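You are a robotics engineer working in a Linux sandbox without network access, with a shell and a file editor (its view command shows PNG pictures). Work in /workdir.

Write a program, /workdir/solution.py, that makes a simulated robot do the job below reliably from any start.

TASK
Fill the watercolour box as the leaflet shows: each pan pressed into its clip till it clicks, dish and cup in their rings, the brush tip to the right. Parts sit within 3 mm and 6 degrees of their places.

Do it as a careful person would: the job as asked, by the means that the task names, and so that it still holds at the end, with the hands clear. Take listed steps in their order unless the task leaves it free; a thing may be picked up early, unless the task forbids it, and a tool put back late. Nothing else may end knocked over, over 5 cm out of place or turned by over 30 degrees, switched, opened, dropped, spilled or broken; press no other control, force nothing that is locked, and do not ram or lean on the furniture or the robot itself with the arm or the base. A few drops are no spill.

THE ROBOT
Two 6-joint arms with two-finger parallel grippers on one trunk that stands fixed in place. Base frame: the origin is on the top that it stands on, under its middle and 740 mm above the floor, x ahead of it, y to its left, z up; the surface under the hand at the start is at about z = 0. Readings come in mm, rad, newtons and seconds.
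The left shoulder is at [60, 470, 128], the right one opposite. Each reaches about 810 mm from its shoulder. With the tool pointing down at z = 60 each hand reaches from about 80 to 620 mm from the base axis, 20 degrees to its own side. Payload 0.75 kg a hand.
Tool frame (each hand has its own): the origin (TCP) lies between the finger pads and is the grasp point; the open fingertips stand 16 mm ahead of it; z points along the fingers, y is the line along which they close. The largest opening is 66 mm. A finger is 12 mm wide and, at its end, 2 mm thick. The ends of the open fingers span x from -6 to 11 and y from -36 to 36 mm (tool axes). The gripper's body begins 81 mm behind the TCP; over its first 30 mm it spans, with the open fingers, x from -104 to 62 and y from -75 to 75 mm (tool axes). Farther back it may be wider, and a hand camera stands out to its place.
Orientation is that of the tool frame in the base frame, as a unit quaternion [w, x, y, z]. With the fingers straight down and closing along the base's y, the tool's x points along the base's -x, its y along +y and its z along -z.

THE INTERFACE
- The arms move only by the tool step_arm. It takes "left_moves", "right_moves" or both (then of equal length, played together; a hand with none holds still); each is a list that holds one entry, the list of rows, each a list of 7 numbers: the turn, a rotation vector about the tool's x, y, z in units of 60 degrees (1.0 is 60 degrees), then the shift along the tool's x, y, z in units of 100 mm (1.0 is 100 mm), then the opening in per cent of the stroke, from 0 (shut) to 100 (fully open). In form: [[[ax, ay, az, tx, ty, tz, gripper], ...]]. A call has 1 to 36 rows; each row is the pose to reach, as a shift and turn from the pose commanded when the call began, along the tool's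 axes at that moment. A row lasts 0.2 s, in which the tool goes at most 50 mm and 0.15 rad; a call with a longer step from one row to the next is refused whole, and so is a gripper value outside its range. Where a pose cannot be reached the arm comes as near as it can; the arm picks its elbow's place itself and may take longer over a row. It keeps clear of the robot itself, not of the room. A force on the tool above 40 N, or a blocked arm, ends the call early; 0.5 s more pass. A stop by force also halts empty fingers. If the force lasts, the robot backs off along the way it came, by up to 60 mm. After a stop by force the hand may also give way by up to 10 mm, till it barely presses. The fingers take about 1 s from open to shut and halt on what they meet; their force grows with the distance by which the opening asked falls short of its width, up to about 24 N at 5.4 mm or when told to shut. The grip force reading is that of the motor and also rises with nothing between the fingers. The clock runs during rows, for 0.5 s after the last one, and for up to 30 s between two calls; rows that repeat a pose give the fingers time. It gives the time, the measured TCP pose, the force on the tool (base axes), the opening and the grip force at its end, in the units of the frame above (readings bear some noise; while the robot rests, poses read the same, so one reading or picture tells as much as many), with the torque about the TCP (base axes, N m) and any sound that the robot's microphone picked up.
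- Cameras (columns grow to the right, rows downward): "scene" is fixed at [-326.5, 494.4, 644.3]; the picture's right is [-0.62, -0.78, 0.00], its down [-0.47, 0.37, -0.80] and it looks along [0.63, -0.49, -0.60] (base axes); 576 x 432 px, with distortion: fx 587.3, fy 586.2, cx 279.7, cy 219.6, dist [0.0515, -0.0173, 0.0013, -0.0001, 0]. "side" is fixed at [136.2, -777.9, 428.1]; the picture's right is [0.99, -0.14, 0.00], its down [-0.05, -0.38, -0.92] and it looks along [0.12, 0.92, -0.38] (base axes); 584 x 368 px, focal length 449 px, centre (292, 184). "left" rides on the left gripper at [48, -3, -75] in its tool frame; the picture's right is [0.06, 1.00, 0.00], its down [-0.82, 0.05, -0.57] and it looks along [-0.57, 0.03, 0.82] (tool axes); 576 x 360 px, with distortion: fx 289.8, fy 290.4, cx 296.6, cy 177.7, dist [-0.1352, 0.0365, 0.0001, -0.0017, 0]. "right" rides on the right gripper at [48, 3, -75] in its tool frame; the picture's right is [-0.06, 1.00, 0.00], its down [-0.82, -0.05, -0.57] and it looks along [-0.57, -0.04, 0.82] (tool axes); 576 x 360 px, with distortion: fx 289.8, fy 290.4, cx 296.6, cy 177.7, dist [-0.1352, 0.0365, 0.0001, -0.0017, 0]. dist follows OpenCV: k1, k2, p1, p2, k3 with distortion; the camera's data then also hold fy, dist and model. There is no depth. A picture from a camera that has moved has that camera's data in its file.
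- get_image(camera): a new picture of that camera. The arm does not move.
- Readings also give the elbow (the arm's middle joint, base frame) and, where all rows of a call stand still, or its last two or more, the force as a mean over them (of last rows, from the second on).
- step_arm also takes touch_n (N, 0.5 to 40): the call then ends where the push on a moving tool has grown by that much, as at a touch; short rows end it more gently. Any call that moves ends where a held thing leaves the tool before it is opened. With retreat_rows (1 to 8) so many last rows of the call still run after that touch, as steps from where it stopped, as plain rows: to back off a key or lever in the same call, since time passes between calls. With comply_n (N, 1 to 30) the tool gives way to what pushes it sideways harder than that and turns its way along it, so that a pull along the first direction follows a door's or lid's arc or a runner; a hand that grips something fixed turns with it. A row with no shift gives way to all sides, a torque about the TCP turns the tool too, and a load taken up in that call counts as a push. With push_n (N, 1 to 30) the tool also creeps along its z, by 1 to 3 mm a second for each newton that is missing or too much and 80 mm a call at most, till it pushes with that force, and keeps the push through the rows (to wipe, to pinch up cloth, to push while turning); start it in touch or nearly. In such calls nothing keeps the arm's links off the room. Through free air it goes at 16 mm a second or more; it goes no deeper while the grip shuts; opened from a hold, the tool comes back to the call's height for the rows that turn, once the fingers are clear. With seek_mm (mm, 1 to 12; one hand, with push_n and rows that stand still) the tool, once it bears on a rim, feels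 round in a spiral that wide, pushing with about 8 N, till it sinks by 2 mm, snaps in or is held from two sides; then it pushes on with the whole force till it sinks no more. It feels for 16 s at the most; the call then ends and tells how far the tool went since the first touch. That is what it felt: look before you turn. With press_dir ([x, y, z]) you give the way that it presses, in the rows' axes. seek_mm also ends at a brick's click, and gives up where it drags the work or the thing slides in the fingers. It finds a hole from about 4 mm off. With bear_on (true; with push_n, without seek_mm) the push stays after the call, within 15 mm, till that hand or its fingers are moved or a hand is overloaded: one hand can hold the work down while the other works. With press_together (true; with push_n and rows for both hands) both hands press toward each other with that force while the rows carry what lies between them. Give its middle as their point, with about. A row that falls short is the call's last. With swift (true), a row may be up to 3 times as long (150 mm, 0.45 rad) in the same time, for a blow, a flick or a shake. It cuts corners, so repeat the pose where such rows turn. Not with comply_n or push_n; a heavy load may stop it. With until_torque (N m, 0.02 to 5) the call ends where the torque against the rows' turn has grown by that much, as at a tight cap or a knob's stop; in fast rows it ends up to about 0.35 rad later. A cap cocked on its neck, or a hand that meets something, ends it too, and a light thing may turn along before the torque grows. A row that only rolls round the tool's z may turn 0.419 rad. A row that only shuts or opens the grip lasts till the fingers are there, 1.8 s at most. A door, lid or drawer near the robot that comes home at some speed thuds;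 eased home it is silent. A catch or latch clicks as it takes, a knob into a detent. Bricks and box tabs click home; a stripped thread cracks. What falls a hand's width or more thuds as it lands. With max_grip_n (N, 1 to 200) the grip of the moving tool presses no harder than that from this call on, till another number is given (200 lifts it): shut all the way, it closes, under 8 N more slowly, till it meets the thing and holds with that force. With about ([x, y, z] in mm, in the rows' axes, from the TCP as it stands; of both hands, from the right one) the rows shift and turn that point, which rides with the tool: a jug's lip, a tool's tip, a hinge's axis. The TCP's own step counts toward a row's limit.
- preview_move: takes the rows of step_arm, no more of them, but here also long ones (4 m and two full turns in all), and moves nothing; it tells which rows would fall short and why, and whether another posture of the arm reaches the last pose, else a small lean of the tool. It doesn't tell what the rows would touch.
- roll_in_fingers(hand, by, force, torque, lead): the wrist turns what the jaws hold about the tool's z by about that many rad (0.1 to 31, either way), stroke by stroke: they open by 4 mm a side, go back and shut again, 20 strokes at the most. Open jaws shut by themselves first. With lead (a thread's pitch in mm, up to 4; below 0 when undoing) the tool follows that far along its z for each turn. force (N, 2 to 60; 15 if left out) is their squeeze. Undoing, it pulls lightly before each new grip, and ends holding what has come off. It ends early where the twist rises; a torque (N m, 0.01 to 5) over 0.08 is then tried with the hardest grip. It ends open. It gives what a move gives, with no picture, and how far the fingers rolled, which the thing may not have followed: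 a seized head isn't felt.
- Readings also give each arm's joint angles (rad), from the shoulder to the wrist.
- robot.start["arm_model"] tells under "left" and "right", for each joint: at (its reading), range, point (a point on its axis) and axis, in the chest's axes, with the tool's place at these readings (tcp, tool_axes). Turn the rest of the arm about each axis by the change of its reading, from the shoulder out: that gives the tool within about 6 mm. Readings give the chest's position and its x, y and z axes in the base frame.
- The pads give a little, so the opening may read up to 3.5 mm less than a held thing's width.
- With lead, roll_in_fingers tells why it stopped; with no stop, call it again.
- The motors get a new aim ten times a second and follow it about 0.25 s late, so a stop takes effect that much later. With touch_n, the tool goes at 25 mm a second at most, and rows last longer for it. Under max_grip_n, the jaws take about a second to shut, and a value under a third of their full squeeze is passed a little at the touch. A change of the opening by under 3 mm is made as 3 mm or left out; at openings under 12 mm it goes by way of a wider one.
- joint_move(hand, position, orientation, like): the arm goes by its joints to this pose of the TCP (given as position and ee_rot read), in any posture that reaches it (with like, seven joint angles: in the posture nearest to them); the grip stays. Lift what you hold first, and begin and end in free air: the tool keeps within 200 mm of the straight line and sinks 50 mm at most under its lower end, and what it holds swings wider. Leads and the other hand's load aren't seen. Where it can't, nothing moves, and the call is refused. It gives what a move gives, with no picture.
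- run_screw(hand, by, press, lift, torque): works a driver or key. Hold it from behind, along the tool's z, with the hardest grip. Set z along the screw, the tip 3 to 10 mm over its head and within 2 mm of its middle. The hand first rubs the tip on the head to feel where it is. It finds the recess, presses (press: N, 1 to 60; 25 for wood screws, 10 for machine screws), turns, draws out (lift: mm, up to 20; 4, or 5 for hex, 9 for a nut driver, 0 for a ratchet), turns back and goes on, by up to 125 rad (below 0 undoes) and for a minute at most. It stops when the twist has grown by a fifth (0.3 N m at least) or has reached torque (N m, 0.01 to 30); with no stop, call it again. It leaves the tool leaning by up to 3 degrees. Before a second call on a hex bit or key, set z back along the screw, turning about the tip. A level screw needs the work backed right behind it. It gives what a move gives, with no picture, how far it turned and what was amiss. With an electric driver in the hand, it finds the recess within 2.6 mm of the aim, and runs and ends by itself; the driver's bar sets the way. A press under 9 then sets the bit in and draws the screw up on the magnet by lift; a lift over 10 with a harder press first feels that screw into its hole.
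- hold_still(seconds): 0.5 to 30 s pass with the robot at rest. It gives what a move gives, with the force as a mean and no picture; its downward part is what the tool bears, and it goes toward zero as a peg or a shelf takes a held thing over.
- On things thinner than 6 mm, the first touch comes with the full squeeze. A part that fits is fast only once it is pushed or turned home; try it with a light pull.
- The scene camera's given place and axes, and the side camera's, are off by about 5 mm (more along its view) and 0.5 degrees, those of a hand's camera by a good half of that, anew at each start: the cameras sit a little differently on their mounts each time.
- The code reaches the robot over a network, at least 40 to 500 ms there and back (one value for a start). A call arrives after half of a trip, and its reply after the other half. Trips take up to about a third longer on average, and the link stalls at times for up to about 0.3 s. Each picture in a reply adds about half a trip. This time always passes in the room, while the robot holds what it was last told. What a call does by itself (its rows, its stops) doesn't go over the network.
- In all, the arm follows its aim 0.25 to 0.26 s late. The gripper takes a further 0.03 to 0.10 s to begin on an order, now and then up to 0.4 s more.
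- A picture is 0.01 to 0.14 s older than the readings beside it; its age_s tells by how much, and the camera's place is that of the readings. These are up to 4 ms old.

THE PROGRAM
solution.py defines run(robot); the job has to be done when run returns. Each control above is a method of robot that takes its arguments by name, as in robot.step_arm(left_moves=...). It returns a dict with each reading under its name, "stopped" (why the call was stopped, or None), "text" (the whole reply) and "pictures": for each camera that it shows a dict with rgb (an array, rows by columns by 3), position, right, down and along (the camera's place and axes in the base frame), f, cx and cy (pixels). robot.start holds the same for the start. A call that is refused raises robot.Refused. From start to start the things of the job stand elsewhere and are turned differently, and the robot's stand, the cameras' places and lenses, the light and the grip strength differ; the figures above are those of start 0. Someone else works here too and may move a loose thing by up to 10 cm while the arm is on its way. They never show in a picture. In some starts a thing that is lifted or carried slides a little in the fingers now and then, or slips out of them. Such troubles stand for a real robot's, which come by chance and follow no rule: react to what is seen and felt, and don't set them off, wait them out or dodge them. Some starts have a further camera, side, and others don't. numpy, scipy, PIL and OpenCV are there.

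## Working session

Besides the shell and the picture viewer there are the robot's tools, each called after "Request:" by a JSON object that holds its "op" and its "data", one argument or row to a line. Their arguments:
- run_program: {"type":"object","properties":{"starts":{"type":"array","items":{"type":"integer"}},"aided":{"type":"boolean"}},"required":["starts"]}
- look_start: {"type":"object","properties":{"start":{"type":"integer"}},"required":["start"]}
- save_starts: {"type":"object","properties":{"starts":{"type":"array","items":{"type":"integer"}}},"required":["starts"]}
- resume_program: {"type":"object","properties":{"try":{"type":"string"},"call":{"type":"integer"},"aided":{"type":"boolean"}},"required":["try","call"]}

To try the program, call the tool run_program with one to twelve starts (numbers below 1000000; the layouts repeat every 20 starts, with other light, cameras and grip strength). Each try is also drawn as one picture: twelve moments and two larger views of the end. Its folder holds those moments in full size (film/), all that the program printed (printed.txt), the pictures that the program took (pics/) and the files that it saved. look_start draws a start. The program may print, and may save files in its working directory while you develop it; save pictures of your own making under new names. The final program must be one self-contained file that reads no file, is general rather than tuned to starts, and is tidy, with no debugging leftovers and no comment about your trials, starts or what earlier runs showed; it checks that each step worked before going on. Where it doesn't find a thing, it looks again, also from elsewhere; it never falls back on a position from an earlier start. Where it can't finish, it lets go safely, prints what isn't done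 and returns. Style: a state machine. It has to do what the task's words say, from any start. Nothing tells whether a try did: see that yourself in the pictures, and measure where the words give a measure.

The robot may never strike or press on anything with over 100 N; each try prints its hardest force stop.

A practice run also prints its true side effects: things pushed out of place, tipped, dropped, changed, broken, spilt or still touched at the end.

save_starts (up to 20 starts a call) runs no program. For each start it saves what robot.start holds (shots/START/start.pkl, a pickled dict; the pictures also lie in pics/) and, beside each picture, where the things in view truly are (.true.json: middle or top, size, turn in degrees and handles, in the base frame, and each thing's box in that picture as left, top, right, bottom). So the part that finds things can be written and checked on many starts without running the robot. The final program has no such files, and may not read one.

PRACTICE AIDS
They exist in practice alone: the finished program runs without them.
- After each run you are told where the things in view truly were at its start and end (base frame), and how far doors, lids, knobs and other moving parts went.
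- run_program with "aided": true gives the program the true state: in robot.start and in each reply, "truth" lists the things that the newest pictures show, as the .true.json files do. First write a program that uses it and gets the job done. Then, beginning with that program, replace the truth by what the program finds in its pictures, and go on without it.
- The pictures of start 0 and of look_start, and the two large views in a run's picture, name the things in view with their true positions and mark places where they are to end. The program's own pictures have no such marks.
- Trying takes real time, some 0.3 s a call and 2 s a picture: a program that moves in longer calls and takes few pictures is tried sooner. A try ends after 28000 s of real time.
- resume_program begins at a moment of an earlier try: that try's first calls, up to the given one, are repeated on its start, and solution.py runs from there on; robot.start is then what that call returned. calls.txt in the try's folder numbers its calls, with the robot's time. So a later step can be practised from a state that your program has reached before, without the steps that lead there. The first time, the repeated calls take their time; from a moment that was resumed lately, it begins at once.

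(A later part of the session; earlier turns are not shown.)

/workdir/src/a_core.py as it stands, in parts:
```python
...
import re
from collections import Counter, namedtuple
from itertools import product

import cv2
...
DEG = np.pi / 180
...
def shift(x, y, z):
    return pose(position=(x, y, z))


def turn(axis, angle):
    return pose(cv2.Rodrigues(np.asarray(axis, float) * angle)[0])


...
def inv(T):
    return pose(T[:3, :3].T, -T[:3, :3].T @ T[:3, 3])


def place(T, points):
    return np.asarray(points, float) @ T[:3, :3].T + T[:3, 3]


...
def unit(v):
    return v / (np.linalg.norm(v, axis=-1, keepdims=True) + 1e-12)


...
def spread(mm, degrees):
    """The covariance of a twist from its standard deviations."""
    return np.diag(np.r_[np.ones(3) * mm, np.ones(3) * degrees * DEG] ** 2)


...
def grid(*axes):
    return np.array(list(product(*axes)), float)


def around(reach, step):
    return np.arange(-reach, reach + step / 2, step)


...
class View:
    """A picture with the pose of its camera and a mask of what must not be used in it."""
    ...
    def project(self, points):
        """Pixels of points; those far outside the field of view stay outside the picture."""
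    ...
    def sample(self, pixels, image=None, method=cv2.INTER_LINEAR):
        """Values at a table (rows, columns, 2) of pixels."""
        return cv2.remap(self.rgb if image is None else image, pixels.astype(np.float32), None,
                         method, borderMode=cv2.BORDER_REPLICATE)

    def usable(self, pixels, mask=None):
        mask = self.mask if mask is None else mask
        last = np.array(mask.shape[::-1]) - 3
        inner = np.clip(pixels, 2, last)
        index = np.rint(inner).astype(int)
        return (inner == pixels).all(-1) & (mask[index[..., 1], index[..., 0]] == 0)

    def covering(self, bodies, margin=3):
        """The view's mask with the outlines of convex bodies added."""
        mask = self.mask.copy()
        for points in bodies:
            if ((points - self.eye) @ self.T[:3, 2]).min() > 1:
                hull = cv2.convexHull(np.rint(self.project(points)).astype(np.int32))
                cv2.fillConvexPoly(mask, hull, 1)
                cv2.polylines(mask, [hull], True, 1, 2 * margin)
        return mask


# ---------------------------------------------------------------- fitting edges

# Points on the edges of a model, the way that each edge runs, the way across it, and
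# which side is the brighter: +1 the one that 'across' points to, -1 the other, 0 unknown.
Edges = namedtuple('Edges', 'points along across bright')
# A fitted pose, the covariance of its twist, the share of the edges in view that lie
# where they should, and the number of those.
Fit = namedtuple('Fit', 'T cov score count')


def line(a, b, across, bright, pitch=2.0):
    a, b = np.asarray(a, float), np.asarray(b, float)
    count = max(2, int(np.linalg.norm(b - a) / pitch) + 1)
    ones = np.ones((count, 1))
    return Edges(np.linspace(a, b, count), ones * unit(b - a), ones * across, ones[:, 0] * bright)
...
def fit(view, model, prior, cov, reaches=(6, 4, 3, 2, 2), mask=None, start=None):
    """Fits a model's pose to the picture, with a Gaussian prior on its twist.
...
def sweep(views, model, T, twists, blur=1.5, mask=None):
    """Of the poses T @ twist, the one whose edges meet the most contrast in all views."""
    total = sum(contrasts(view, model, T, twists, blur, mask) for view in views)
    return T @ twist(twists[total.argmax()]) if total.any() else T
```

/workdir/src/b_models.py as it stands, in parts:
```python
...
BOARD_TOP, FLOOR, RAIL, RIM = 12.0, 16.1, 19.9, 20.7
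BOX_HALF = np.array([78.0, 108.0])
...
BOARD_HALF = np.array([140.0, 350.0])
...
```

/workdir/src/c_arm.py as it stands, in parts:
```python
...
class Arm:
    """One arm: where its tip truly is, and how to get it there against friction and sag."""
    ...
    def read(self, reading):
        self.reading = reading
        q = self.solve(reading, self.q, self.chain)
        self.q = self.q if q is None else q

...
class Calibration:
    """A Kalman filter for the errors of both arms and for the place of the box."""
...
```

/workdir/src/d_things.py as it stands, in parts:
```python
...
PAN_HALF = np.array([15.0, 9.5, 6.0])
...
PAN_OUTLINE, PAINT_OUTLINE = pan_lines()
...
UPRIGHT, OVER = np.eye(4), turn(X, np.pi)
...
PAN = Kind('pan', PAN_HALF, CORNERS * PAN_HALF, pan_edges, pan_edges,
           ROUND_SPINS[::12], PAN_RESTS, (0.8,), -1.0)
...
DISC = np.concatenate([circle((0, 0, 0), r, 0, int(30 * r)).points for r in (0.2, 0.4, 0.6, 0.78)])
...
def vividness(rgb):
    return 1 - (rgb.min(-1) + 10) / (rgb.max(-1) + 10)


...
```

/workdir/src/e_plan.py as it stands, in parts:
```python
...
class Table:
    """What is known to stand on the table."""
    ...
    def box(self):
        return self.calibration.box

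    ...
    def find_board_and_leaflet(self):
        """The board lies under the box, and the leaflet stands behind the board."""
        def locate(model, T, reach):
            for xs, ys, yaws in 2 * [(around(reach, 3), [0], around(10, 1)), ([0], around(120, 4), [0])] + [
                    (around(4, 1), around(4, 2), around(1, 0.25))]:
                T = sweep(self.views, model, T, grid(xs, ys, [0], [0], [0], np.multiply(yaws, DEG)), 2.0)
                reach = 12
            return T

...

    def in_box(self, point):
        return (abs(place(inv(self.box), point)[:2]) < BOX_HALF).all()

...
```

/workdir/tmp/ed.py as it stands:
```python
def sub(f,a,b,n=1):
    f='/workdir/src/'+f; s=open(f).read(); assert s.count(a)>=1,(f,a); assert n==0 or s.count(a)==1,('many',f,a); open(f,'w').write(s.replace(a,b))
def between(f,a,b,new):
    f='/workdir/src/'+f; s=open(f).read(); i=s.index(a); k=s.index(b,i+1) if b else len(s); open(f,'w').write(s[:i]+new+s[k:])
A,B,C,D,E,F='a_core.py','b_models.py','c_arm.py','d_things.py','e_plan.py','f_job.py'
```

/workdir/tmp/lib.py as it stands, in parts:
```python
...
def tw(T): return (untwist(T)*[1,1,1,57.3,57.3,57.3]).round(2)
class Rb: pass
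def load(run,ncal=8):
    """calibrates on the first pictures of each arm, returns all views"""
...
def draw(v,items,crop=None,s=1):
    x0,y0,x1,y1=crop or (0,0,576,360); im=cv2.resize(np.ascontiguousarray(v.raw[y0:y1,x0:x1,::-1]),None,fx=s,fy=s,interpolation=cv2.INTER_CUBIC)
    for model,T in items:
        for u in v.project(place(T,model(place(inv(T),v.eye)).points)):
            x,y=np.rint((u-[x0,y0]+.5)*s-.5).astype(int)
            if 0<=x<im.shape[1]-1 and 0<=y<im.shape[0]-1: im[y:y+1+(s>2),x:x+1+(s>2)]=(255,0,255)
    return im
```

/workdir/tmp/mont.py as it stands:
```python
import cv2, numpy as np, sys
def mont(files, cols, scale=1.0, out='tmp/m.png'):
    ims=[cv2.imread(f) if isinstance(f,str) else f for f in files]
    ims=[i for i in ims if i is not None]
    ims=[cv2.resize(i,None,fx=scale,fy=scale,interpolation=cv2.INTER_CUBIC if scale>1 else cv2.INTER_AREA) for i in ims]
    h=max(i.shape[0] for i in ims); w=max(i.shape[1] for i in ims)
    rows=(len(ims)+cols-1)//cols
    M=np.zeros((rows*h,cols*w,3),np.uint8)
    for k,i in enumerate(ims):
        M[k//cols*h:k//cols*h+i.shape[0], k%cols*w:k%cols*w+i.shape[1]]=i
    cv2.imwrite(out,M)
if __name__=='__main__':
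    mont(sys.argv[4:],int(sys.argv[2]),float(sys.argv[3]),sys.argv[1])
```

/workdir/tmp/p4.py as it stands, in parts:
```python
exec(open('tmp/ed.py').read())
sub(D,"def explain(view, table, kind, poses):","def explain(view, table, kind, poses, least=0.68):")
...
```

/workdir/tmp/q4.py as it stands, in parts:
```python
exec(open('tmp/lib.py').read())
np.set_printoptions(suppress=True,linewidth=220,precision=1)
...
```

```bash
cd /workdir; export OMP_NUM_THREADS=1 OPENBLAS_NUM_THREADS=1; cat > tmp/b1.py <<'EOF'
exec(open('tmp/lib.py').read())
run=sys.argv[1]
C,arms,V,truth=load(run); tb=Table(C); 
print([(v.i,v.side) for v in V if v.i<70])
tb.views=[v for v in V if v.i<=int(sys.argv[2])][2:]
tb.find_board_and_leaflet()
print('box',tw(C.box),'board',tw(tb.board),'leaflet',tw(tb.leaflet))
for t in truth:
    if 'board' in t['name'] or 'leaf' in t['name'] or 'box' in t['name']: print(t['name'],t['centre'],t['yaw'],t.get('size'))
ims=[]
for v in tb.views:
    im=draw(v,[(board_edges,tb.board),(leaflet_edges,tb.leaflet)]); cv2.putText(im,str(v.i),(5,20),0,.7,(0,255,255),2); ims.append(im)
mont(ims[:12],3,1.0,'tmp/o.png')
EOF
python3 tmp/b1.py 014_start13 30
```

```text
[(5, 'right'), (7, 'right'), (9, 'right'), (11, 'right'), (14, 'right'), (16, 'right'), (18, 'right'), (20, 'right'), (22, 'right'), (24, 'right'), (26, 'right'), (28, 'right'), (31, 'left'), (33, 'left'), (35, 'left'), (37, 'left'), (40, 'left'), (42, 'left'), (44, 'left'), (46, 'left'), (48, 'left'), (50, 'left'), (52, 'left'), (54, 'left'), (56, 'left'), (62, 'left'), (64, 'left')]
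box [294.46 -42.83   0.     0.     0.    -0.51] board [345.46 -42.83   0.     0.     0.    -2.25] leaflet [496.09 -92.67   0.     0.     0.    -3.75]
enamel paint box [295.0, -40.0, 20.0] -90.0 [216.0, 156.0, 16.0]
watercolour ware board [320.0, -40.0, 12.0] -90.0 [700.0, 280.0, 24.0]
watercolour box leaflet [587.0, -93.0, 133.0] -92.0 [420.0, 193.0, 265.0]
enamel paint box [294.0, -39.0, 20.0] -90.0 [216.0, 156.0, 16.0]
enamel paint box [294.0, -40.0, 20.0] -90.0 [216.0, 156.0, 16.0]
enamel paint box [293.0, -36.0, 28.0] -90.0 [216.0, 156.0, 16.0]
enamel paint box [294.0, -25.0, 20.0] -103.0 [216.0, 156.0, 16.0]
```

View /workdir/tmp/o.png

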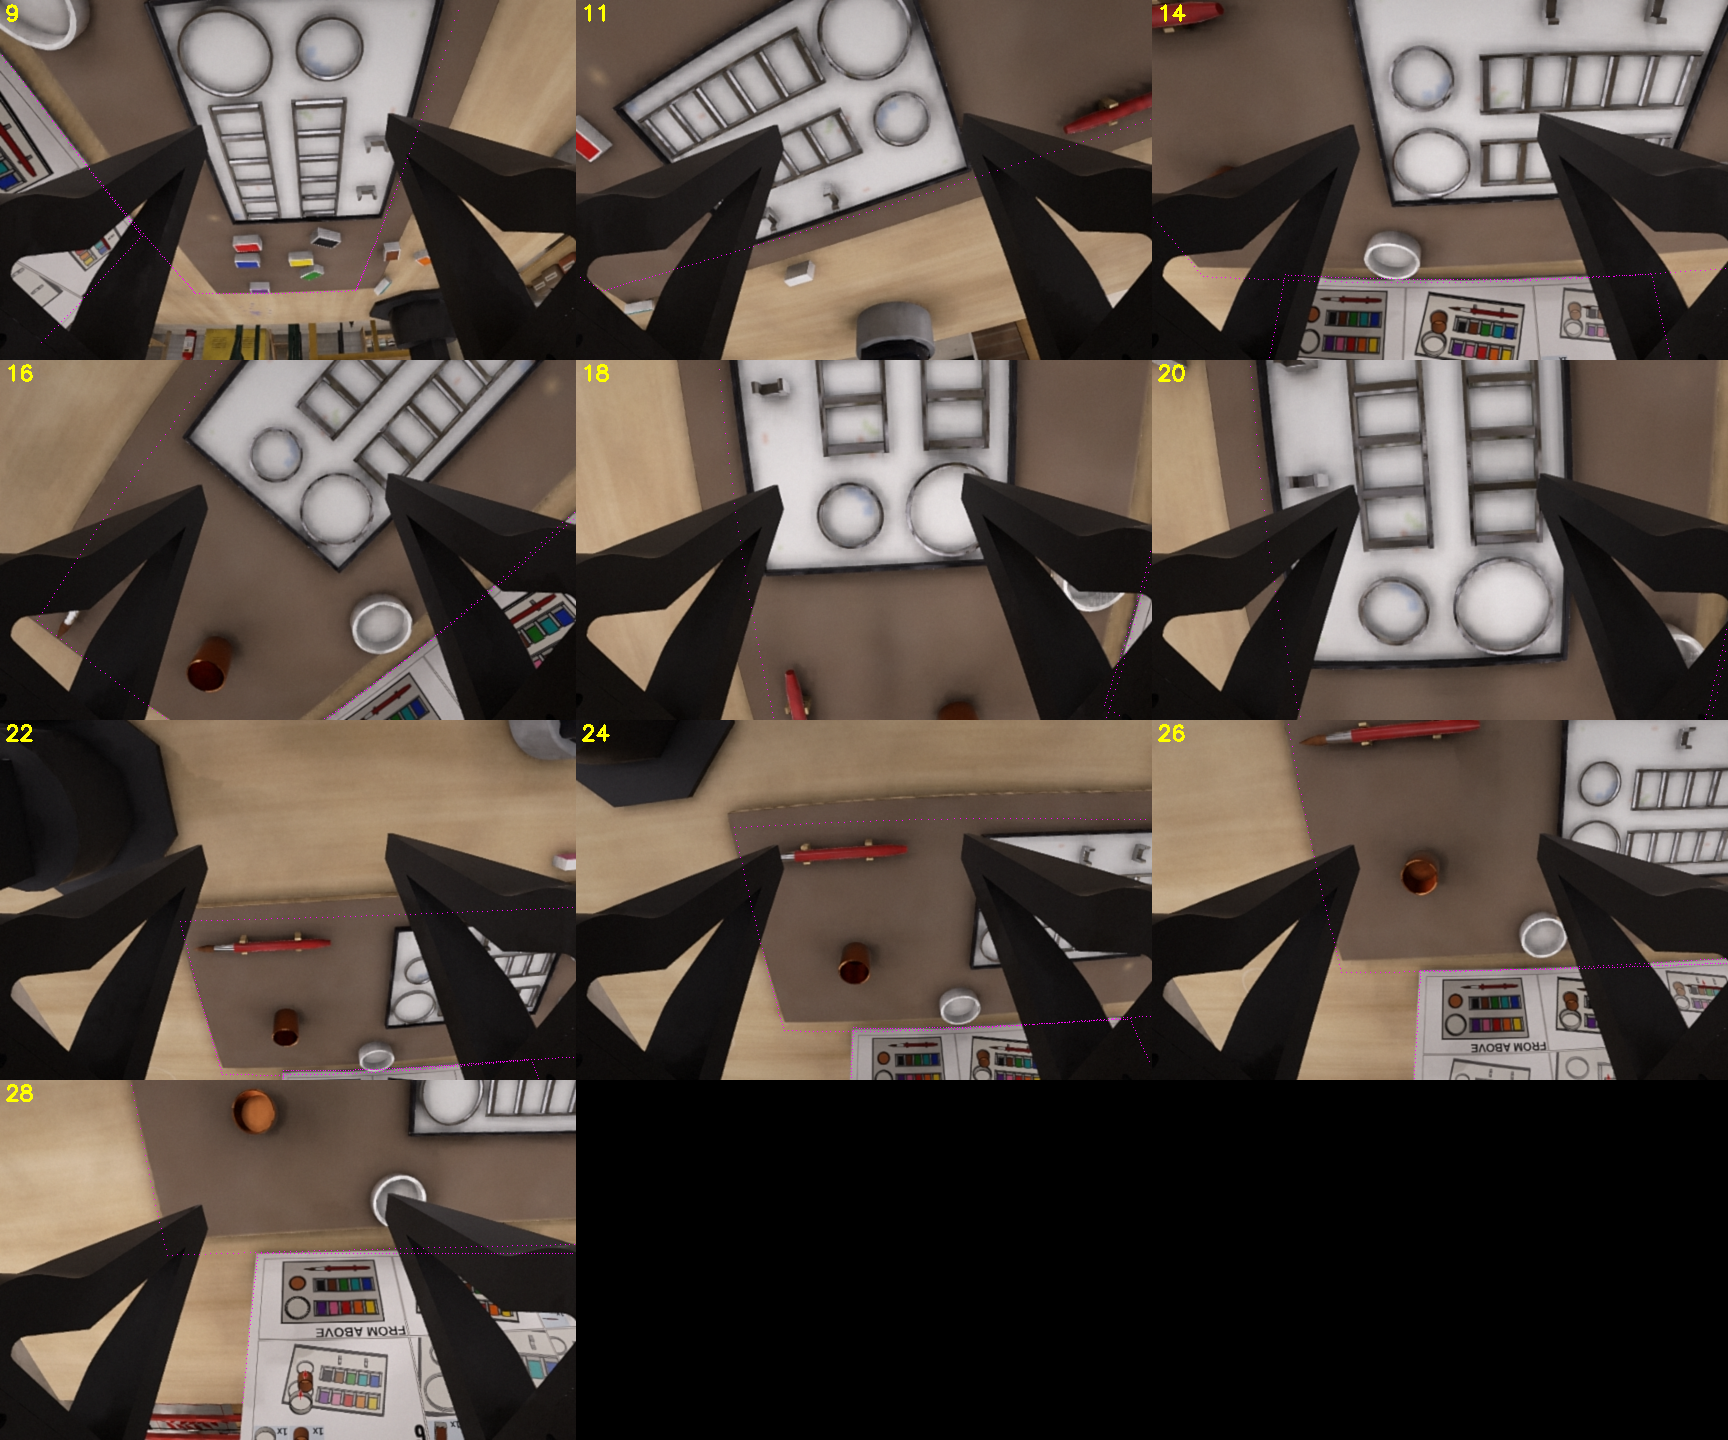

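```bash
cd /workdir; export OMP_NUM_THREADS=1 OPENBLAS_NUM_THREADS=1; cp -r src src_old3
cat > tmp/cache.py <<'EOF'
# caches calibrated views of runs
exec(open('tmp/lib.py').read())
import os
for run in sys.argv[1:]:
    C,arms,V,truth=load(run)
    out=dict(box=C.box,truth=truth,V=[dict(i=v.i,side=v.side,tip=v.tip,T=v.T,raw=v.raw,width=v.width,focal=v.focal,centre=v.centre,dist=v.dist,mask=np.packbits(v.mask)) for v in V],
      errors={s:a.errors for s,a in arms.items()},mount={s:a.mount for s,a in arms.items()})
    st,log=pickle.load(open(f'runs/{run}/log.pkl','rb')); out['start']={k:v for k,v in st.items()}
    out['truths']={i+1:r.get('truth') for i,(n,kw,r) in enumerate(log) if not isinstance(r,tuple) and r.get('truth') and n=='get_image'}
    pickle.dump(out,open(f'tmp/cache_{run}.pkl','wb')); print(run,len(V))
EOF
cat >> tmp/lib.py <<'EOF'
def cached(run):
    d=pickle.load(open(f'tmp/cache_{run}.pkl','rb')); r=Rb(); r.start=d['start']
    arms={s:Arm(r,s) for s in('left','right')}; C=Calibration(list(arms.values())); C.box=d['box']; V={}
    for s,a in arms.items(): a.errors=d['errors'][s]; a.mount=d['mount'][s]
    for x in d['V']:
        v=View(dict(rgb=x['raw'],f=x['focal'][0],fy=x['focal'][1],cx=x['centre'][0],cy=x['centre'][1],dist=x['dist']),x['T'])
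        v.mask=np.unpackbits(x['mask']).reshape(v.mask.shape); v.i,v.side,v.tip,v.raw,v.width=x['i'],x['side'],x['tip'],x['raw'],x['width']; v.truth=d['truths'].get(v.i); V[v.i]=v
    return C,arms,V,d['truth']
RUNS='012_start0 013_start14 013_start4 013_start6 014_start13 014_start15 014_start17 014_start18 014_start4 014_start5 014_start6 014_start8'.split()
EOF
(python3 tmp/cache.py 012_start0 013_start14 013_start4 013_start6 014_start13 014_start15 &
python3 tmp/cache.py 014_start17 014_start18 014_start4 014_start5 014_start6 014_start8; wait); ls -la tmp/cache_*
```

```text
012_start0 78
013_start14 84
013_start4 158
013_start6 106
014_start13 193
014_start15 210
014_start17 375
014_start18 224
014_start4 98
014_start5 262
014_start6 84
014_start8 36
-rw-r--r-- 1 agent agent  53444909 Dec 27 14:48 tmp/cache_012_start0.pkl
-rw-r--r-- 1 agent agent  57357287 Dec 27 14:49 tmp/cache_013_start14.pkl
-rw-r--r-- 1 agent agent 105530352 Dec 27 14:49 tmp/cache_013_start4.pkl
-rw-r--r-- 1 agent agent  71680459 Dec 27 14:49 tmp/cache_013_start6.pkl
-rw-r--r-- 1 agent agent 128329033 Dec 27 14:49 tmp/cache_014_start13.pkl
-rw-r--r-- 1 agent agent 139425029 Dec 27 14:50 tmp/cache_014_start15.pkl
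-rw-r--r-- 1 agent agent 246882737 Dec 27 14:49 tmp/cache_014_start17.pkl
-rw-r--r-- 1 agent agent 148550037 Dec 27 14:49 tmp/cache_014_start18.pkl
-rw-r--r-- 1 agent agent  66471656 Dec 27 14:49 tmp/cache_014_start4.pkl
-rw-r--r-- 1 agent agent 173273584 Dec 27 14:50 tmp/cache_014_start5.pkl
-rw-r--r-- 1 agent agent  57352078 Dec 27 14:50 tmp/cache_014_start6.pkl
-rw-r--r-- 1 agent agent  26085857 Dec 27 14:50 tmp/cache_014_start8.pkl
```

```bash
cd /workdir; export OMP_NUM_THREADS=1 OPENBLAS_NUM_THREADS=1; cat > tmp/b2.py <<'EOF'
exec(open('tmp/lib.py').read())
from copy import copy
def stained(view, points):
    pixels = view.project(points); pixels=pixels[view.usable(pixels)]
    if len(pixels)<30: return None
    off = np.log(view.rgb + 10) - np.log(np.median(view.sample(pixels[None])[0], axis=0) + 10)
    shade = off.mean(2, keepdims=True)
    view = copy(view)
    view.rgb = np.minimum(1, np.hypot(shade / 0.8, np.linalg.norm(off - shade, axis=2, keepdims=True) / 0.2)); view.white=1
    return view
ims=[]
for run in ['014_start13','014_start5','014_start18','014_start17','014_start6','013_start14']:
    C,arms,V,truth=cached(run)
    pts=place(C.box,[p for p in grid(around(80,10),around(300,10),[BOARD_TOP]) if abs(p[1])>BOX_HALF[1]+10])
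    vs=[v for i,v in V.items() if i<=56]
    for v in (vs[9],vs[-2]):
        s=stained(v,pts)
        ims.append(np.ascontiguousarray(v.raw[:,:,::-1])); ims.append((np.repeat(s.rgb,3,2)*255).astype(np.uint8))
mont(ims,4,0.75,'tmp/o.png')
EOF
python3 tmp/b2.py
```

```text
Traceback (most recent call last):
  File "/workdir/tmp/b2.py", line 18, in <module>
    ims.append(np.ascontiguousarray(v.raw[:,:,::-1])); ims.append((np.repeat(s.rgb,3,2)*255).astype(np.uint8))
                                                                             ^^^^^
AttributeError: 'NoneType' object has no attribute 'rgb'
```

View /workdir/tmp/o.png

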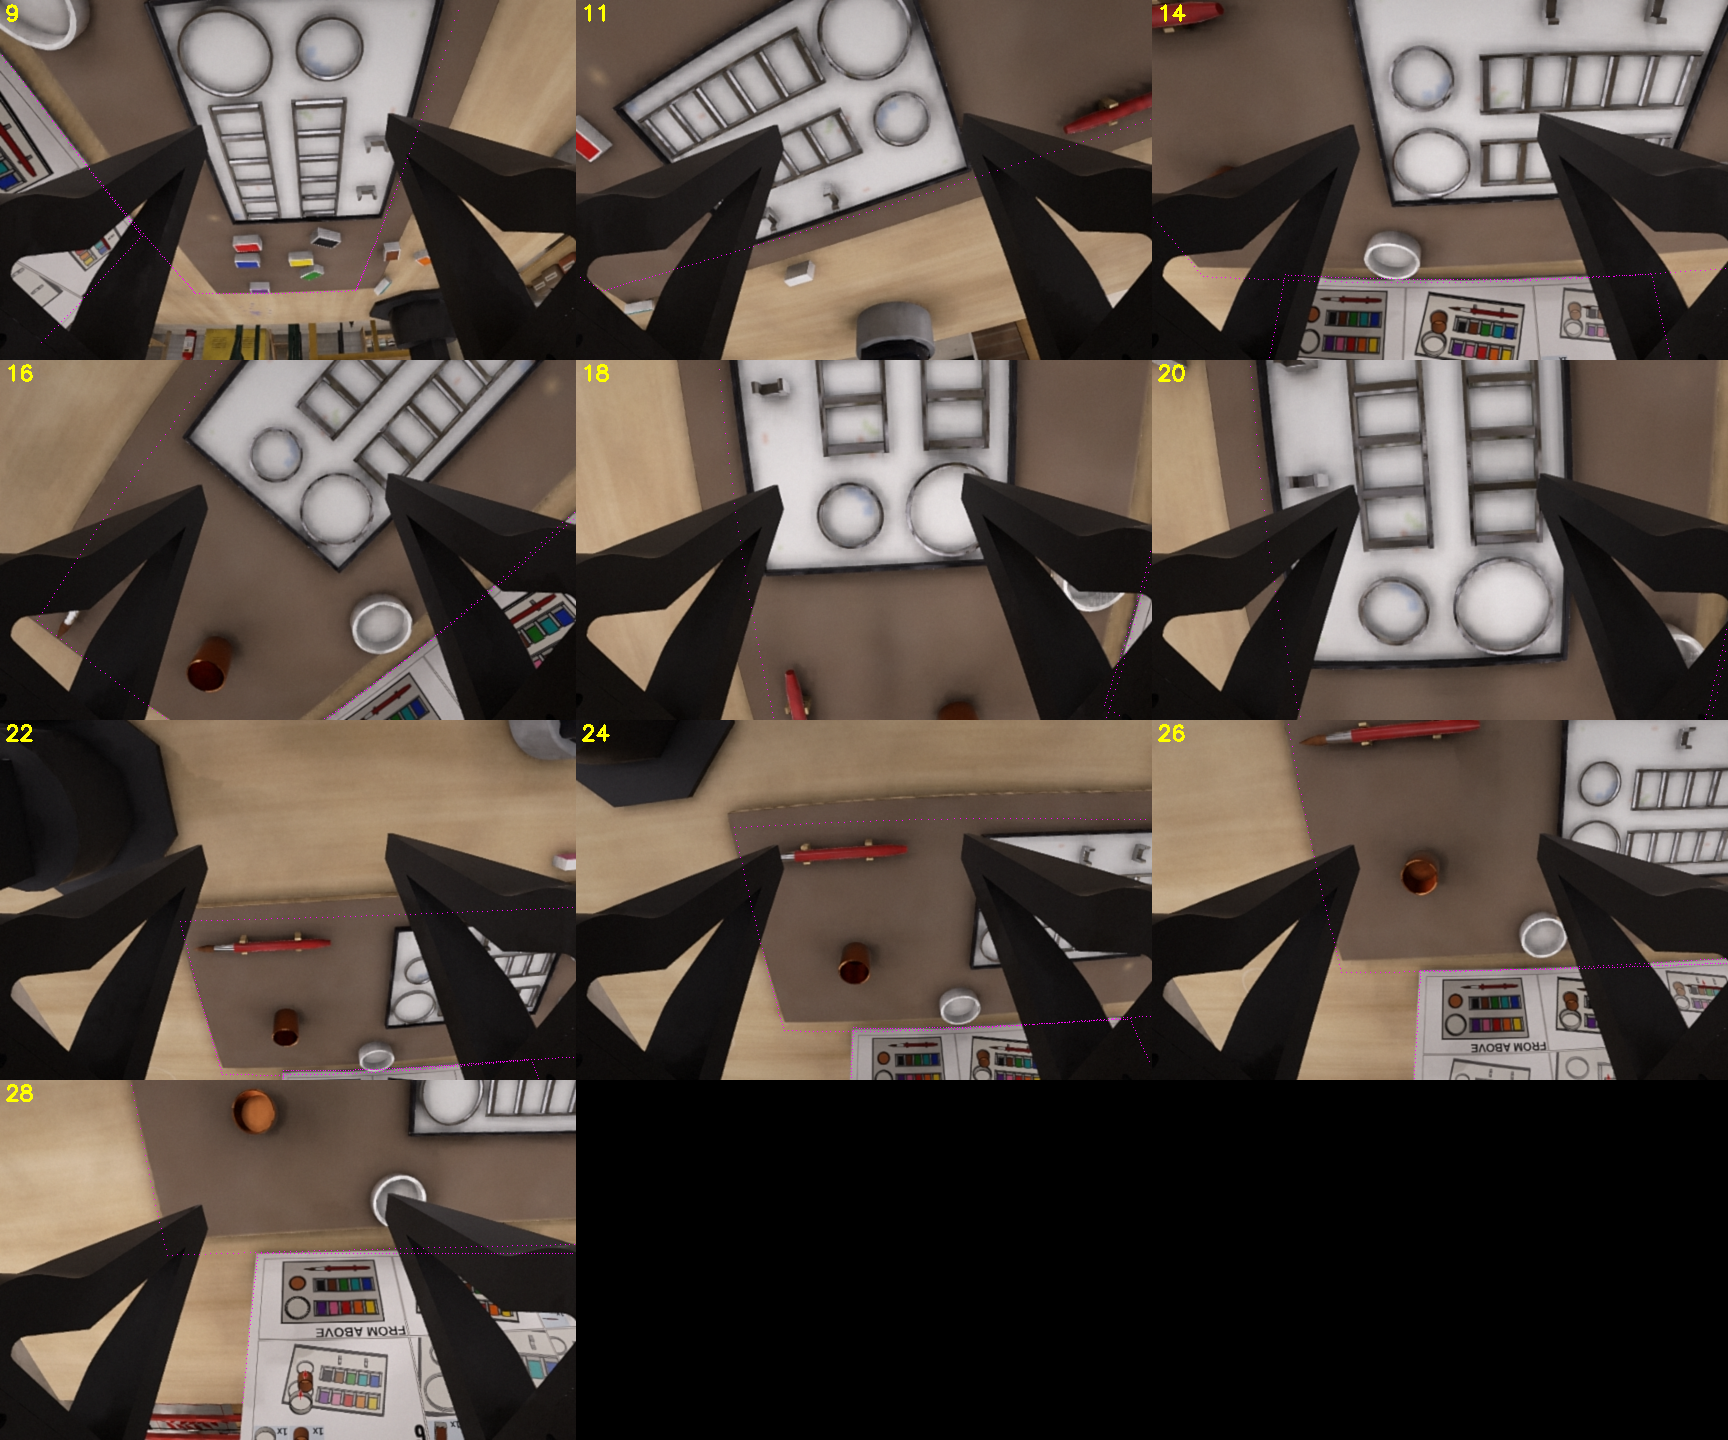

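```bash
cd /workdir; export OMP_NUM_THREADS=1 OPENBLAS_NUM_THREADS=1; cat > tmp/b2.py <<'EOF'
exec(open('tmp/lib.py').read())
from copy import copy
def stained(view, points):
    pixels = view.project(points); pixels=pixels[view.usable(pixels)]
    if len(pixels)<30: return None
    off = np.log(view.rgb + 10) - np.log(np.median(view.sample(pixels[None])[0], axis=0) + 10)
    shade = off.mean(2, keepdims=True)
    view = copy(view)
    view.rgb = np.minimum(1, np.hypot(shade / 0.8, np.linalg.norm(off - shade, axis=2, keepdims=True) / 0.2)).astype(np.float32); view.white=2
    return view
def locate(views,model, T, reach):
    for xs, ys, yaws in 2 * [(around(reach, 3), [0], around(10, 1)), ([0], around(120, 4), [0])] + [
            (around(4, 1), around(4, 2), around(1, 0.25))]:
        T = sweep(views, model, T, grid(xs, ys, [0], [0], [0], np.multiply(yaws, DEG)), 2.0)
        reach = 12
    return T
ims=[]
for run in RUNS:
    C,arms,V,truth=cached(run)
    pts=place(C.box,[p for p in grid(around(80,10),around(300,10),[BOARD_TOP]) if abs(p[1])>BOX_HALF[1]+10])
    tb=[t for t in truth if 'board' in t['name']][0]; tl=[t for t in truth if 'leaf' in t['name']]
    for last in(28,56):
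        vs=[v for i,v in V.items() if i<=last][2:]
        ss=[s for s in(stained(v,pts) for v in vs) if s]
        b=locate(ss,board_edges,shift(*C.box[:2,3],0),60); l=locate(vs,leaflet_edges,b@shift(BOARD_HALF[0]+70,0,0),54)
        print(run,last,len(ss),(tw(b)-[*tb['centre'][:2],0,0,0,tb['yaw']+90])[[0,1,5]],(tw(inv(C.box)@b))[[0,1,5]],'leaf',(tw(l)-[*tl[0]['centre'][:2],0,0,0,tl[0]['yaw']+90])[[0,1,5]] if tl else None)
    if run in('014_start13','014_start5','014_start18'):
      for s in (ss[6],ss[-2]):
        ims.append(np.ascontiguousarray(s.raw[:,:,::-1])); ims.append((np.repeat(s.rgb,3,2)*255).astype(np.uint8))
mont(ims,4,0.6,'tmp/o.png')
EOF
python3 tmp/b2.py
```

```text
012_start0 28 10 [-2.15 -2.06  0.  ] [25.    0.03  0.06] leaf [-93.36  -8.24  -0.25]
012_start0 56 23 [-2.15 -2.06  0.  ] [25.    0.03  0.06] leaf [-93.36  -8.24   0.  ]
013_start14 28 9 [ 1.05 -1.47  0.  ] [26.   -0.04 -0.1 ] leaf [-89.51   0.52  -1.25]
013_start14 56 21 [ 0.05 -1.47  0.25] [25.   -0.04  0.15] leaf [-91.42  -2.61  -0.5 ]
013_start4 28 9 [-3.4   1.88  0.  ] [25.    0.09  0.2 ] leaf [-95.4    1.88  -1.  ]
013_start4 56 20 [-3.4   1.88  0.  ] [25.    0.09  0.2 ] leaf [-95.4   -0.12  -1.  ]
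013_start6 28 10 [ 5.9  -3.22 -0.5 ] [25.    0.27  0.11] leaf [-85.8   -3.69  -0.75]
013_start6 56 23 [ 5.9  -3.22 -0.5 ] [25.    0.27  0.11] leaf [-85.85  -5.69  -0.75]
014_start13 28 10 [-0.54 -2.83 -0.25] [25.    0.22  0.26] leaf [-91.24  -0.48  -1.5 ]
014_start13 56 23 [-0.54 -2.85 -0.5 ] [25.    0.21  0.01] leaf [-92.6   -1.36  -1.25]
014_start15 28 10 [ 0.86 -3.35  0.  ] [25.    0.03  0.06] leaf [-88.14  -5.35  -1.  ]
014_start15 56 23 [ 0.86 -3.35  0.  ] [25.    0.03  0.06] leaf [-90.42  -5.38   0.  ]
014_start17 28 9 [-5.38  2.84  0.75] [24.99  1.72  0.07] leaf [-93.96   1.58  -0.75]
014_start17 56 20 [-5.34  0.84  0.75] [25.   -0.28  0.07] leaf [-96.44   5.49   0.5 ]
014_start18 28 10 [ 2.18 -1.89  0.25] [25.   -0.07  0.08] leaf [-87.07   2.01  -0.5 ]
014_start18 56 23 [ 2.18 -1.89  0.25] [25.   -0.07  0.08] leaf [-88.68  -0.06   0.  ]
014_start4 28 9 [-2.39  3.98  0.  ] [25.    2.03  0.06] leaf [-95.39   1.98  -0.5 ]
014_start4 56 21 [-2.39  1.98  0.  ] [25.    0.03  0.06] leaf [-95.39  -0.02  -0.5 ]
014_start5 28 10 [0.42 0.59 0.75] [24.   -0.18  0.31] leaf [-88.64   1.24  -0.25]
014_start5 56 23 [1.42 0.6  0.5 ] [25.   -0.17  0.06] leaf [-90.59   2.32   0.5 ]
014_start6 28 10 [ 5.47 -3.47 -0.5 ] [25.    0.24  0.05] leaf [-86.23  -3.94  -0.5 ]
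014_start6 56 23 [ 5.47 -3.47 -0.5 ] [25.    0.24  0.05] leaf [-86.23  -3.94  -0.75]
014_start8 28 10 [7.75 2.62 0.5 ] [25.   -0.16  0.09] leaf [-82.31   5.42   0.5 ]
014_start8 56 22 [7.75 2.62 0.75] [25.   -0.16  0.34] leaf [-82.35   4.31   0.75]
```

```bash
cd /workdir; export OMP_NUM_THREADS=1 OPENBLAS_NUM_THREADS=1; cat > tmp/e1.py <<'EOF'
exec(open('tmp/ed.py').read())
sub(A,"from collections import Counter, namedtuple\n","from collections import Counter, namedtuple\nfrom copy import copy\n")
sub(A,'''        return mask


# ---------------------------------------------------------------- fitting edges''','''        return mask

    def stained(self, points):
        """The view in black where it has the colour that most of these points have, else in white."""
        pixels = self.project(points)
        pixels = pixels[self.usable(pixels)]
        if len(pixels) < 30:
            return None
        off = np.log((self.rgb + 10) / (np.median(self.sample(pixels[None])[0], axis=0) + 10))
        shade = off.mean(2, keepdims=True)
        tint = np.linalg.norm(off - shade, axis=2, keepdims=True)
        view = copy(self)
        view.rgb, view.white = np.minimum(1, np.hypot(shade / 0.8, tint / 0.2)), 2.0
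        return view


# ---------------------------------------------------------------- fitting edges''')
between(E,"        def locate(model, T, reach):","    def in_box(",'''        def locate(views, model, T, reach):
            for xs, ys, yaws in 2 * [(around(reach, 3), [0], around(10, 1)), ([0], around(120, 4), [0])] + [
                    (around(4, 1), around(4, 2), around(1, 0.25))]:
                T = sweep(views, model, T, grid(xs, ys, [0], [0], [0], np.multiply(yaws, DEG)), 2.0)
                reach = 12
            return T

        beside = place(self.box, grid(around(80, 10), np.r_[-300:-115:10, 120:305:10], [BOARD_TOP]))
        stained = list(filter(None, (view.stained(beside) for view in self.views)))
        self.board = locate(stained, board_edges, shift(*self.box[:2, 3], 0), 60)
        self.leaflet = locate(self.views, leaflet_edges, self.board @ shift(BOARD_HALF[0] + 70, 0, 0), 54)

''')
EOF
python3 tmp/e1.py
cat > tmp/p1.py <<'EOF'
exec(open('tmp/lib.py').read())
C,arms,V,truth=cached('014_start4')
for t in V[50].truth: print(t)
print(sum(v.truth is not None for v in V.values()),len(V))
EOF
python3 tmp/p1.py | cut -c1-400
```

```text
{'name': 'porcelain mixing dish', 'centre': [309.0, -170.0, 20.0], 'size': [49.0, 49.0, 16.0], 'yaw': -110.0, 'tilt': 0, 'foot_top_z': [12.0, 28.0]}
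{'name': 'copper water cup', 'centre': [218.0, -251.0, 29.0], 'size': [33.0, 33.0, 34.0], 'yaw': 77.0, 'tilt': 0, 'foot_top_z': [12.0, 46.0]}
{'name': 'pocket brush', 'centre': [126.0, -246.0, 23.0], 'size': [153.0, 10.0, 10.0], 'yaw': -90.0, 'tilt': 5, 'foot_top_z': [18.0, 28.0]}
{'name': 'paint pan', 'centre': [267.0, 195.0, 18.0], 'size': [19.0, 30.0, 12.0], 'yaw': -137.0, 'tilt': 0, 'foot_top_z': [12.0, 24.0]}
{'name': 'paint pan', 'centre': [50.0, 266.0, 6.0], 'size': [19.0, 30.0, 12.0], 'yaw': -164.0, 'tilt': 180, 'foot_top_z': [0.0, 12.0]}
{'name': 'paint pan', 'centre': [306.0, 102.0, 18.0], 'size': [19.0, 30.0, 12.0], 'yaw': -23.0, 'tilt': 0, 'foot_top_z': [12.0, 24.0]}
{'name': 'paint pan', 'centre': [83.0, 174.0, 18.0], 'size': [19.0, 30.0, 12.0], 'yaw': 160.0, 'tilt': 0, 'foot_top_z': [12.0, 24.0]}
{'name': 'paint pan', 'centre': [305.0, 347.0, 18.0], 'size': [19.0, 30.0, 12.0], 'yaw': 136.0, 'tilt': 0, 'foot_top_z': [12.0, 24.0]}
{'name': 'paint pan', 'centre': [337.0, 218.0, 18.0], 'size': [19.0, 30.0, 12.0], 'yaw': -43.0, 'tilt': 0, 'foot_top_z': [12.0, 24.0]}
{'name': 'paint pan', 'centre': [140.0, 330.0, 18.0], 'size': [19.0, 30.0, 12.0], 'yaw': -122.0, 'tilt': 0, 'foot_top_z': [12.0, 24.0]}
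{'name': 'paint pan', 'centre': [227.0, 271.0, 18.0], 'size': [19.0, 30.0, 12.0], 'yaw': -81.0, 'tilt': 0, 'foot_top_z': [12.0, 24.0]}
{'name': 'paint pan', 'centre': [135.0, 211.0, 18.0], 'size': [19.0, 30.0, 12.0], 'yaw': -92.0, 'tilt': 0, 'foot_top_z': [12.0, 24.0]}
{'name': 'paint pan', 'centre': [206.0, 175.0, 18.0], 'size': [19.0, 30.0, 12.0], 'yaw': 22.0, 'tilt': 0, 'foot_top_z': [12.0, 24.0]}
{'name': 'enamel paint box', 'centre': [195.0, 10.0, 20.0], 'size': [216.0, 156.0, 16.0], 'yaw': -90.0, 'tilt': 0, 'foot_top_z': [12.0, 29.0]}
{'name': 'watercolour ware board', 'centre': [220.0, 10.0, 12.0], 'size': [700.0, 280.0, 24.0], 'yaw': -90.0, 'tilt': 0, 'foot_top_z': [0.0, 25.0]}
98 98
```

```bash
cd /workdir; export OMP_NUM_THREADS=1 OPENBLAS_NUM_THREADS=1; cat > tmp/p2.py <<'EOF'
exec(open('tmp/lib.py').read())
rows=[]
for run in RUNS:
    C,arms,V,truth=cached(run)
    tb=[t for t in truth if 'paint box' in t['name']][0]
    W=C.box@inv(shift(*tb['centre'][:2],0)@turn(Z,(tb['yaw']+90)*DEG))
    for i,v in V.items():
        if i>700: break
        for t in v.truth or []:
            if t['name']!='paint pan' or t['centre'][2]>19: continue
            if not(t['tilt']<8 or t['tilt']>172): continue
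            T=W@shift(*t['centre'])@turn(Z,(t['yaw']+90)*DEG)
            if unit(v.eye-T[:3,3])[2]<0.5 or not v.usable(v.project(place(T,PAN.hull))).all(): continue
            f=fit(v,pan_edges,T if t['tilt']<8 else T@OVER,spread(np.array([3,3,1.]),2),(6,4,3,2,2))
            if f.score<0.7: continue
            T=f.T if t['tilt']<8 else f.T@OVER
            c=np.median(v.sample(v.project(place(T,(DISC+Z)*PAN_HALF))[None])[0],axis=0)
            # brightest across the rim
            e=PAINT_OUTLINE; st=np.arange(-1,2.6,0.5)
            P=e.points[:,None]+st[:,None]*e.across[:,None]
            s=v.sample(v.project(place(T,P))); k=s.min(2).argmax(1); s=s[np.arange(len(s)),k]
            rim=np.percentile(s,75,axis=0)
            rows.append(dict(run=run,i=i,side=v.side,up=t['tilt']<8,c=c,rim=rim,white=v.white,d=np.linalg.norm(v.eye-T[:3,3]),el=unit(v.eye-T[:3,3])[2],pos=tuple(t['centre'][:2]),score=f.score))
    print(run,len(rows),flush=True)
pickle.dump(rows,open('tmp/paint.pkl','wb'))
EOF
python3 tmp/p2.py; cat > tmp/p3.py <<'EOF'
exec(open('tmp/lib.py').read())
R=pickle.load(open('tmp/paint.pkl','rb'))
for r in R:
    r['viv']=vividness(r['c']); r['dark']=r['c'].max()/r['white']; r['mw']=r['c'].min()/r['white']; r['mr']=r['c'].min()/r['rim'].min(); r['rel']=(r['c']/r['rim']); r['old']=max(r['viv']-0.33,0.28-r['dark'])/0.08
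def p(r): print(r['run'][-9:],r['i'],r['c'].round(),r['rim'].round(),round(r['white']),'d',round(r['d']),'el %.2f viv %.2f dark %.2f mw %.2f mr %.2f old %.1f'%(r['el'],r['viv'],r['dark'],r['mw'],r['mr'],r['old']))
print('white'); [p(r) for r in R if not r['up']]
U=[r for r in R if r['up']]; print(len(U),sum(r['old']<0 for r in U),sum(r['old']<0.5 for r in U))
print('by mr'); [p(r) for r in sorted(U,key=lambda r:-r['mr'])[:25]]
print('dark by mw'); [p(r) for r in sorted([r for r in U if r['viv']<0.36 and r['dark']<0.7],key=lambda r:-r['mw'])[:15]]
EOF
python3 tmp/p3.py
```

```text
012_start0 77
013_start14 139
013_start4 374
013_start6 440
014_start13 602
014_start15 716
014_start17 933
014_start18 1068
014_start4 1155
014_start5 1286
014_start6 1339
014_start8 1393
white
13_start4 48 [225. 214. 199.] [225. 214. 199.] 197 d 281 el 1.00 viv 0.11 dark 1.14 mw 1.01 mr 1.00 old -2.8
13_start4 57 [224. 212. 198.] [225. 213. 198.] 172 d 184 el 0.84 viv 0.11 dark 1.30 mw 1.15 mr 1.00 old -2.7
13_start4 59 [213. 201. 186.] [216. 204. 189.] 196 d 130 el 0.84 viv 0.12 dark 1.08 mw 0.95 mr 0.99 old -2.6
13_start4 72 [229. 216. 199.] [230. 217. 200.] 205 d 192 el 0.97 viv 0.13 dark 1.12 mw 0.97 mr 0.99 old -2.6
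13_start4 75 [208. 195. 179.] [208. 196. 180.] 179 d 172 el 0.82 viv 0.13 dark 1.16 mw 1.00 mr 1.00 old -2.5
13_start4 77 [198. 185. 168.] [200. 188. 171.] 181 d 138 el 0.96 viv 0.14 dark 1.09 mw 0.93 mr 0.98 old -2.3
13_start4 193 [217. 205. 189.] [219. 207. 191.] 196 d 188 el 0.99 viv 0.12 dark 1.11 mw 0.96 mr 0.99 old -2.6
13_start4 196 [244. 229. 211.] [244. 230. 212.] 210 d 173 el 0.82 viv 0.13 dark 1.16 mw 1.01 mr 1.00 old -2.5
13_start4 198 [202. 189. 172.] [205. 192. 175.] 185 d 138 el 0.96 viv 0.14 dark 1.09 mw 0.93 mr 0.98 old -2.3
14_start4 48 [223. 212. 197.] [224. 212. 197.] 195 d 280 el 1.00 viv 0.11 dark 1.14 mw 1.01 mr 1.00 old -2.7
14_start4 79 [210. 200. 186.] [211. 199. 185.] 162 d 183 el 0.84 viv 0.11 dark 1.30 mw 1.15 mr 1.01 old -2.7
14_start4 81 [197. 184. 168.] [201. 190. 175.] 181 d 135 el 0.98 viv 0.14 dark 1.09 mw 0.93 mr 0.96 old -2.4
1381 96 137
by mr
14_start5 559 [255. 251. 255.] [255. 255. 255.] 255 d 130 el 0.96 viv 0.01 dark 1.00 mw 0.98 mr 0.98 old -4.0
14_start5 603 [254. 250. 254.] [255. 255. 255.] 255 d 129 el 0.96 viv 0.02 dark 1.00 mw 0.98 mr 0.98 old -3.9
14_start5 555 [254. 248. 254.] [255. 255. 255.] 255 d 173 el 0.80 viv 0.02 dark 1.00 mw 0.97 mr 0.97 old -3.8
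14_start5 187 [254. 247. 254.] [255. 254. 254.] 255 d 175 el 0.82 viv 0.03 dark 1.00 mw 0.97 mr 0.97 old -3.8
14_start5 50 [254. 247. 254.] [255. 254. 255.] 255 d 303 el 0.88 viv 0.03 dark 1.00 mw 0.97 mr 0.97 old -3.8
14_start5 545 [254. 244. 254.] [255. 254. 254.] 255 d 356 el 0.77 viv 0.04 dark 1.00 mw 0.96 mr 0.96 old -3.7
14_start5 642 [254. 242. 254.] [255. 255. 255.] 255 d 175 el 0.81 viv 0.05 dark 1.00 mw 0.95 mr 0.95 old -3.5
14_start5 684 [254. 241. 254.] [255. 255. 255.] 255 d 174 el 0.81 viv 0.05 dark 1.00 mw 0.95 mr 0.95 old -3.5
14_start5 646 [254. 234. 254.] [255. 255. 255.] 255 d 135 el 0.96 viv 0.08 dark 1.00 mw 0.92 mr 0.92 old -3.2
14_start5 225 [254. 227. 254.] [255. 254. 254.] 255 d 190 el 0.99 viv 0.10 dark 1.00 mw 0.89 mr 0.89 old -2.8
14_start5 681 [254. 226. 254.] [255. 254. 255.] 255 d 134 el 1.00 viv 0.11 dark 1.00 mw 0.89 mr 0.89 old -2.8
14_start5 594 [254. 223. 254.] [255. 254. 254.] 255 d 189 el 0.99 viv 0.12 dark 1.00 mw 0.88 mr 0.88 old -2.7
14_start5 599 [254. 222. 254.] [255. 254. 255.] 251 d 174 el 0.81 viv 0.12 dark 1.01 mw 0.89 mr 0.87 old -2.6
14_start5 679 [254. 221. 254.] [255. 253. 254.] 255 d 190 el 0.98 viv 0.13 dark 1.00 mw 0.87 mr 0.87 old -2.5
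14_start5 639 [254. 219. 254.] [255. 254. 254.] 255 d 134 el 1.00 viv 0.14 dark 1.00 mw 0.86 mr 0.86 old -2.4
14_start4 96 [210. 132. 150.] [207. 160. 157.] 175 d 247 el 0.57 viv 0.35 dark 1.20 mw 0.75 mr 0.84 old 0.3
14_start5 596 [254. 214. 254.] [255. 254. 255.] 255 d 133 el 1.00 viv 0.15 dark 1.00 mw 0.84 mr 0.84 old -2.2
14_start5 637 [254. 211. 254.] [255. 253. 254.] 255 d 190 el 0.99 viv 0.16 dark 1.00 mw 0.83 mr 0.83 old -2.1
14_start5 190 [254. 205. 253.] [255. 254. 254.] 255 d 130 el 0.96 viv 0.19 dark 1.00 mw 0.80 mr 0.81 old -1.8
3_start14 5 [240. 138. 171.] [232. 176. 178.] 234 d 439 el 0.65 viv 0.41 dark 1.03 mw 0.59 mr 0.78 old 1.0
4_start18 50 [249. 152. 181.] [247. 202. 199.] 204 d 307 el 0.91 viv 0.38 dark 1.22 mw 0.74 mr 0.76 old 0.6
4_start15 33 [241. 141. 172.] [232. 186. 187.] 244 d 276 el 0.78 viv 0.40 dark 0.99 mw 0.58 mr 0.76 old 0.8
14_start8 11 [241. 141. 166.] [246. 199. 188.] 225 d 321 el 0.61 viv 0.40 dark 1.07 mw 0.62 mr 0.75 old 0.9
13_start4 48 [224. 131. 157.] [222. 186. 179.] 197 d 278 el 0.96 viv 0.40 dark 1.14 mw 0.67 mr 0.73 old 0.8
4_start15 52 [194. 116. 139.] [194. 158. 158.] 194 d 300 el 0.89 viv 0.38 dark 1.00 mw 0.59 mr 0.73 old 0.7
dark by mw
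4_start13 639 [74. 69. 72.] [228. 225. 224.] 134 d 194 el 0.60 viv 0.06 dark 0.55 mw 0.52 mr 0.31 old -3.4
4_start13 579 [70. 65. 68.] [217. 210. 209.] 128 d 191 el 0.60 viv 0.05 dark 0.55 mw 0.51 mr 0.31 old -3.3
4_start13 624 [68. 63. 67.] [218. 212. 210.] 123 d 193 el 0.61 viv 0.06 dark 0.55 mw 0.51 mr 0.30 old -3.4
4_start13 534 [75. 70. 73.] [230. 227. 226.] 137 d 195 el 0.61 viv 0.06 dark 0.55 mw 0.51 mr 0.31 old -3.3
4_start13 684 [70. 65. 69.] [222. 217. 217.] 128 d 195 el 0.61 viv 0.06 dark 0.55 mw 0.51 mr 0.30 old -3.4
4_start13 504 [67. 62. 65.] [219. 212. 212.] 122 d 196 el 0.61 viv 0.06 dark 0.55 mw 0.51 mr 0.29 old -3.3
4_start13 564 [68. 64. 67.] [226. 222. 222.] 125 d 194 el 0.61 viv 0.05 dark 0.54 mw 0.51 mr 0.29 old -3.3
4_start13 519 [72. 67. 71.] [230. 228. 227.] 133 d 193 el 0.61 viv 0.06 dark 0.55 mw 0.51 mr 0.30 old -3.3
4_start13 549 [68. 64. 67.] [218. 210. 209.] 125 d 192 el 0.60 viv 0.06 dark 0.54 mw 0.51 mr 0.30 old -3.3
4_start13 594 [65. 60. 63.] [214. 207. 207.] 119 d 193 el 0.61 viv 0.06 dark 0.54 mw 0.51 mr 0.29 old -3.3
4_start13 474 [71. 66. 70.] [226. 223. 222.] 132 d 195 el 0.61 viv 0.05 dark 0.54 mw 0.50 mr 0.30 old -3.2
4_start13 654 [66. 62. 65.] [224. 219. 219.] 123 d 194 el 0.61 viv 0.06 dark 0.54 mw 0.50 mr 0.28 old -3.2
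4_start13 669 [70. 65. 68.] [219. 212. 211.] 130 d 194 el 0.61 viv 0.06 dark 0.54 mw 0.50 mr 0.31 old -3.3
4_start13 489 [66. 62. 65.] [221. 215. 214.] 125 d 195 el 0.60 viv 0.06 dark 0.53 mw 0.50 mr 0.29 old -3.1
4_start13 609 [60. 55. 58.] [197. 190. 190.] 114 d 193 el 0.61 viv 0.06 dark 0.52 mw 0.48 mr 0.29 old -3.0
```

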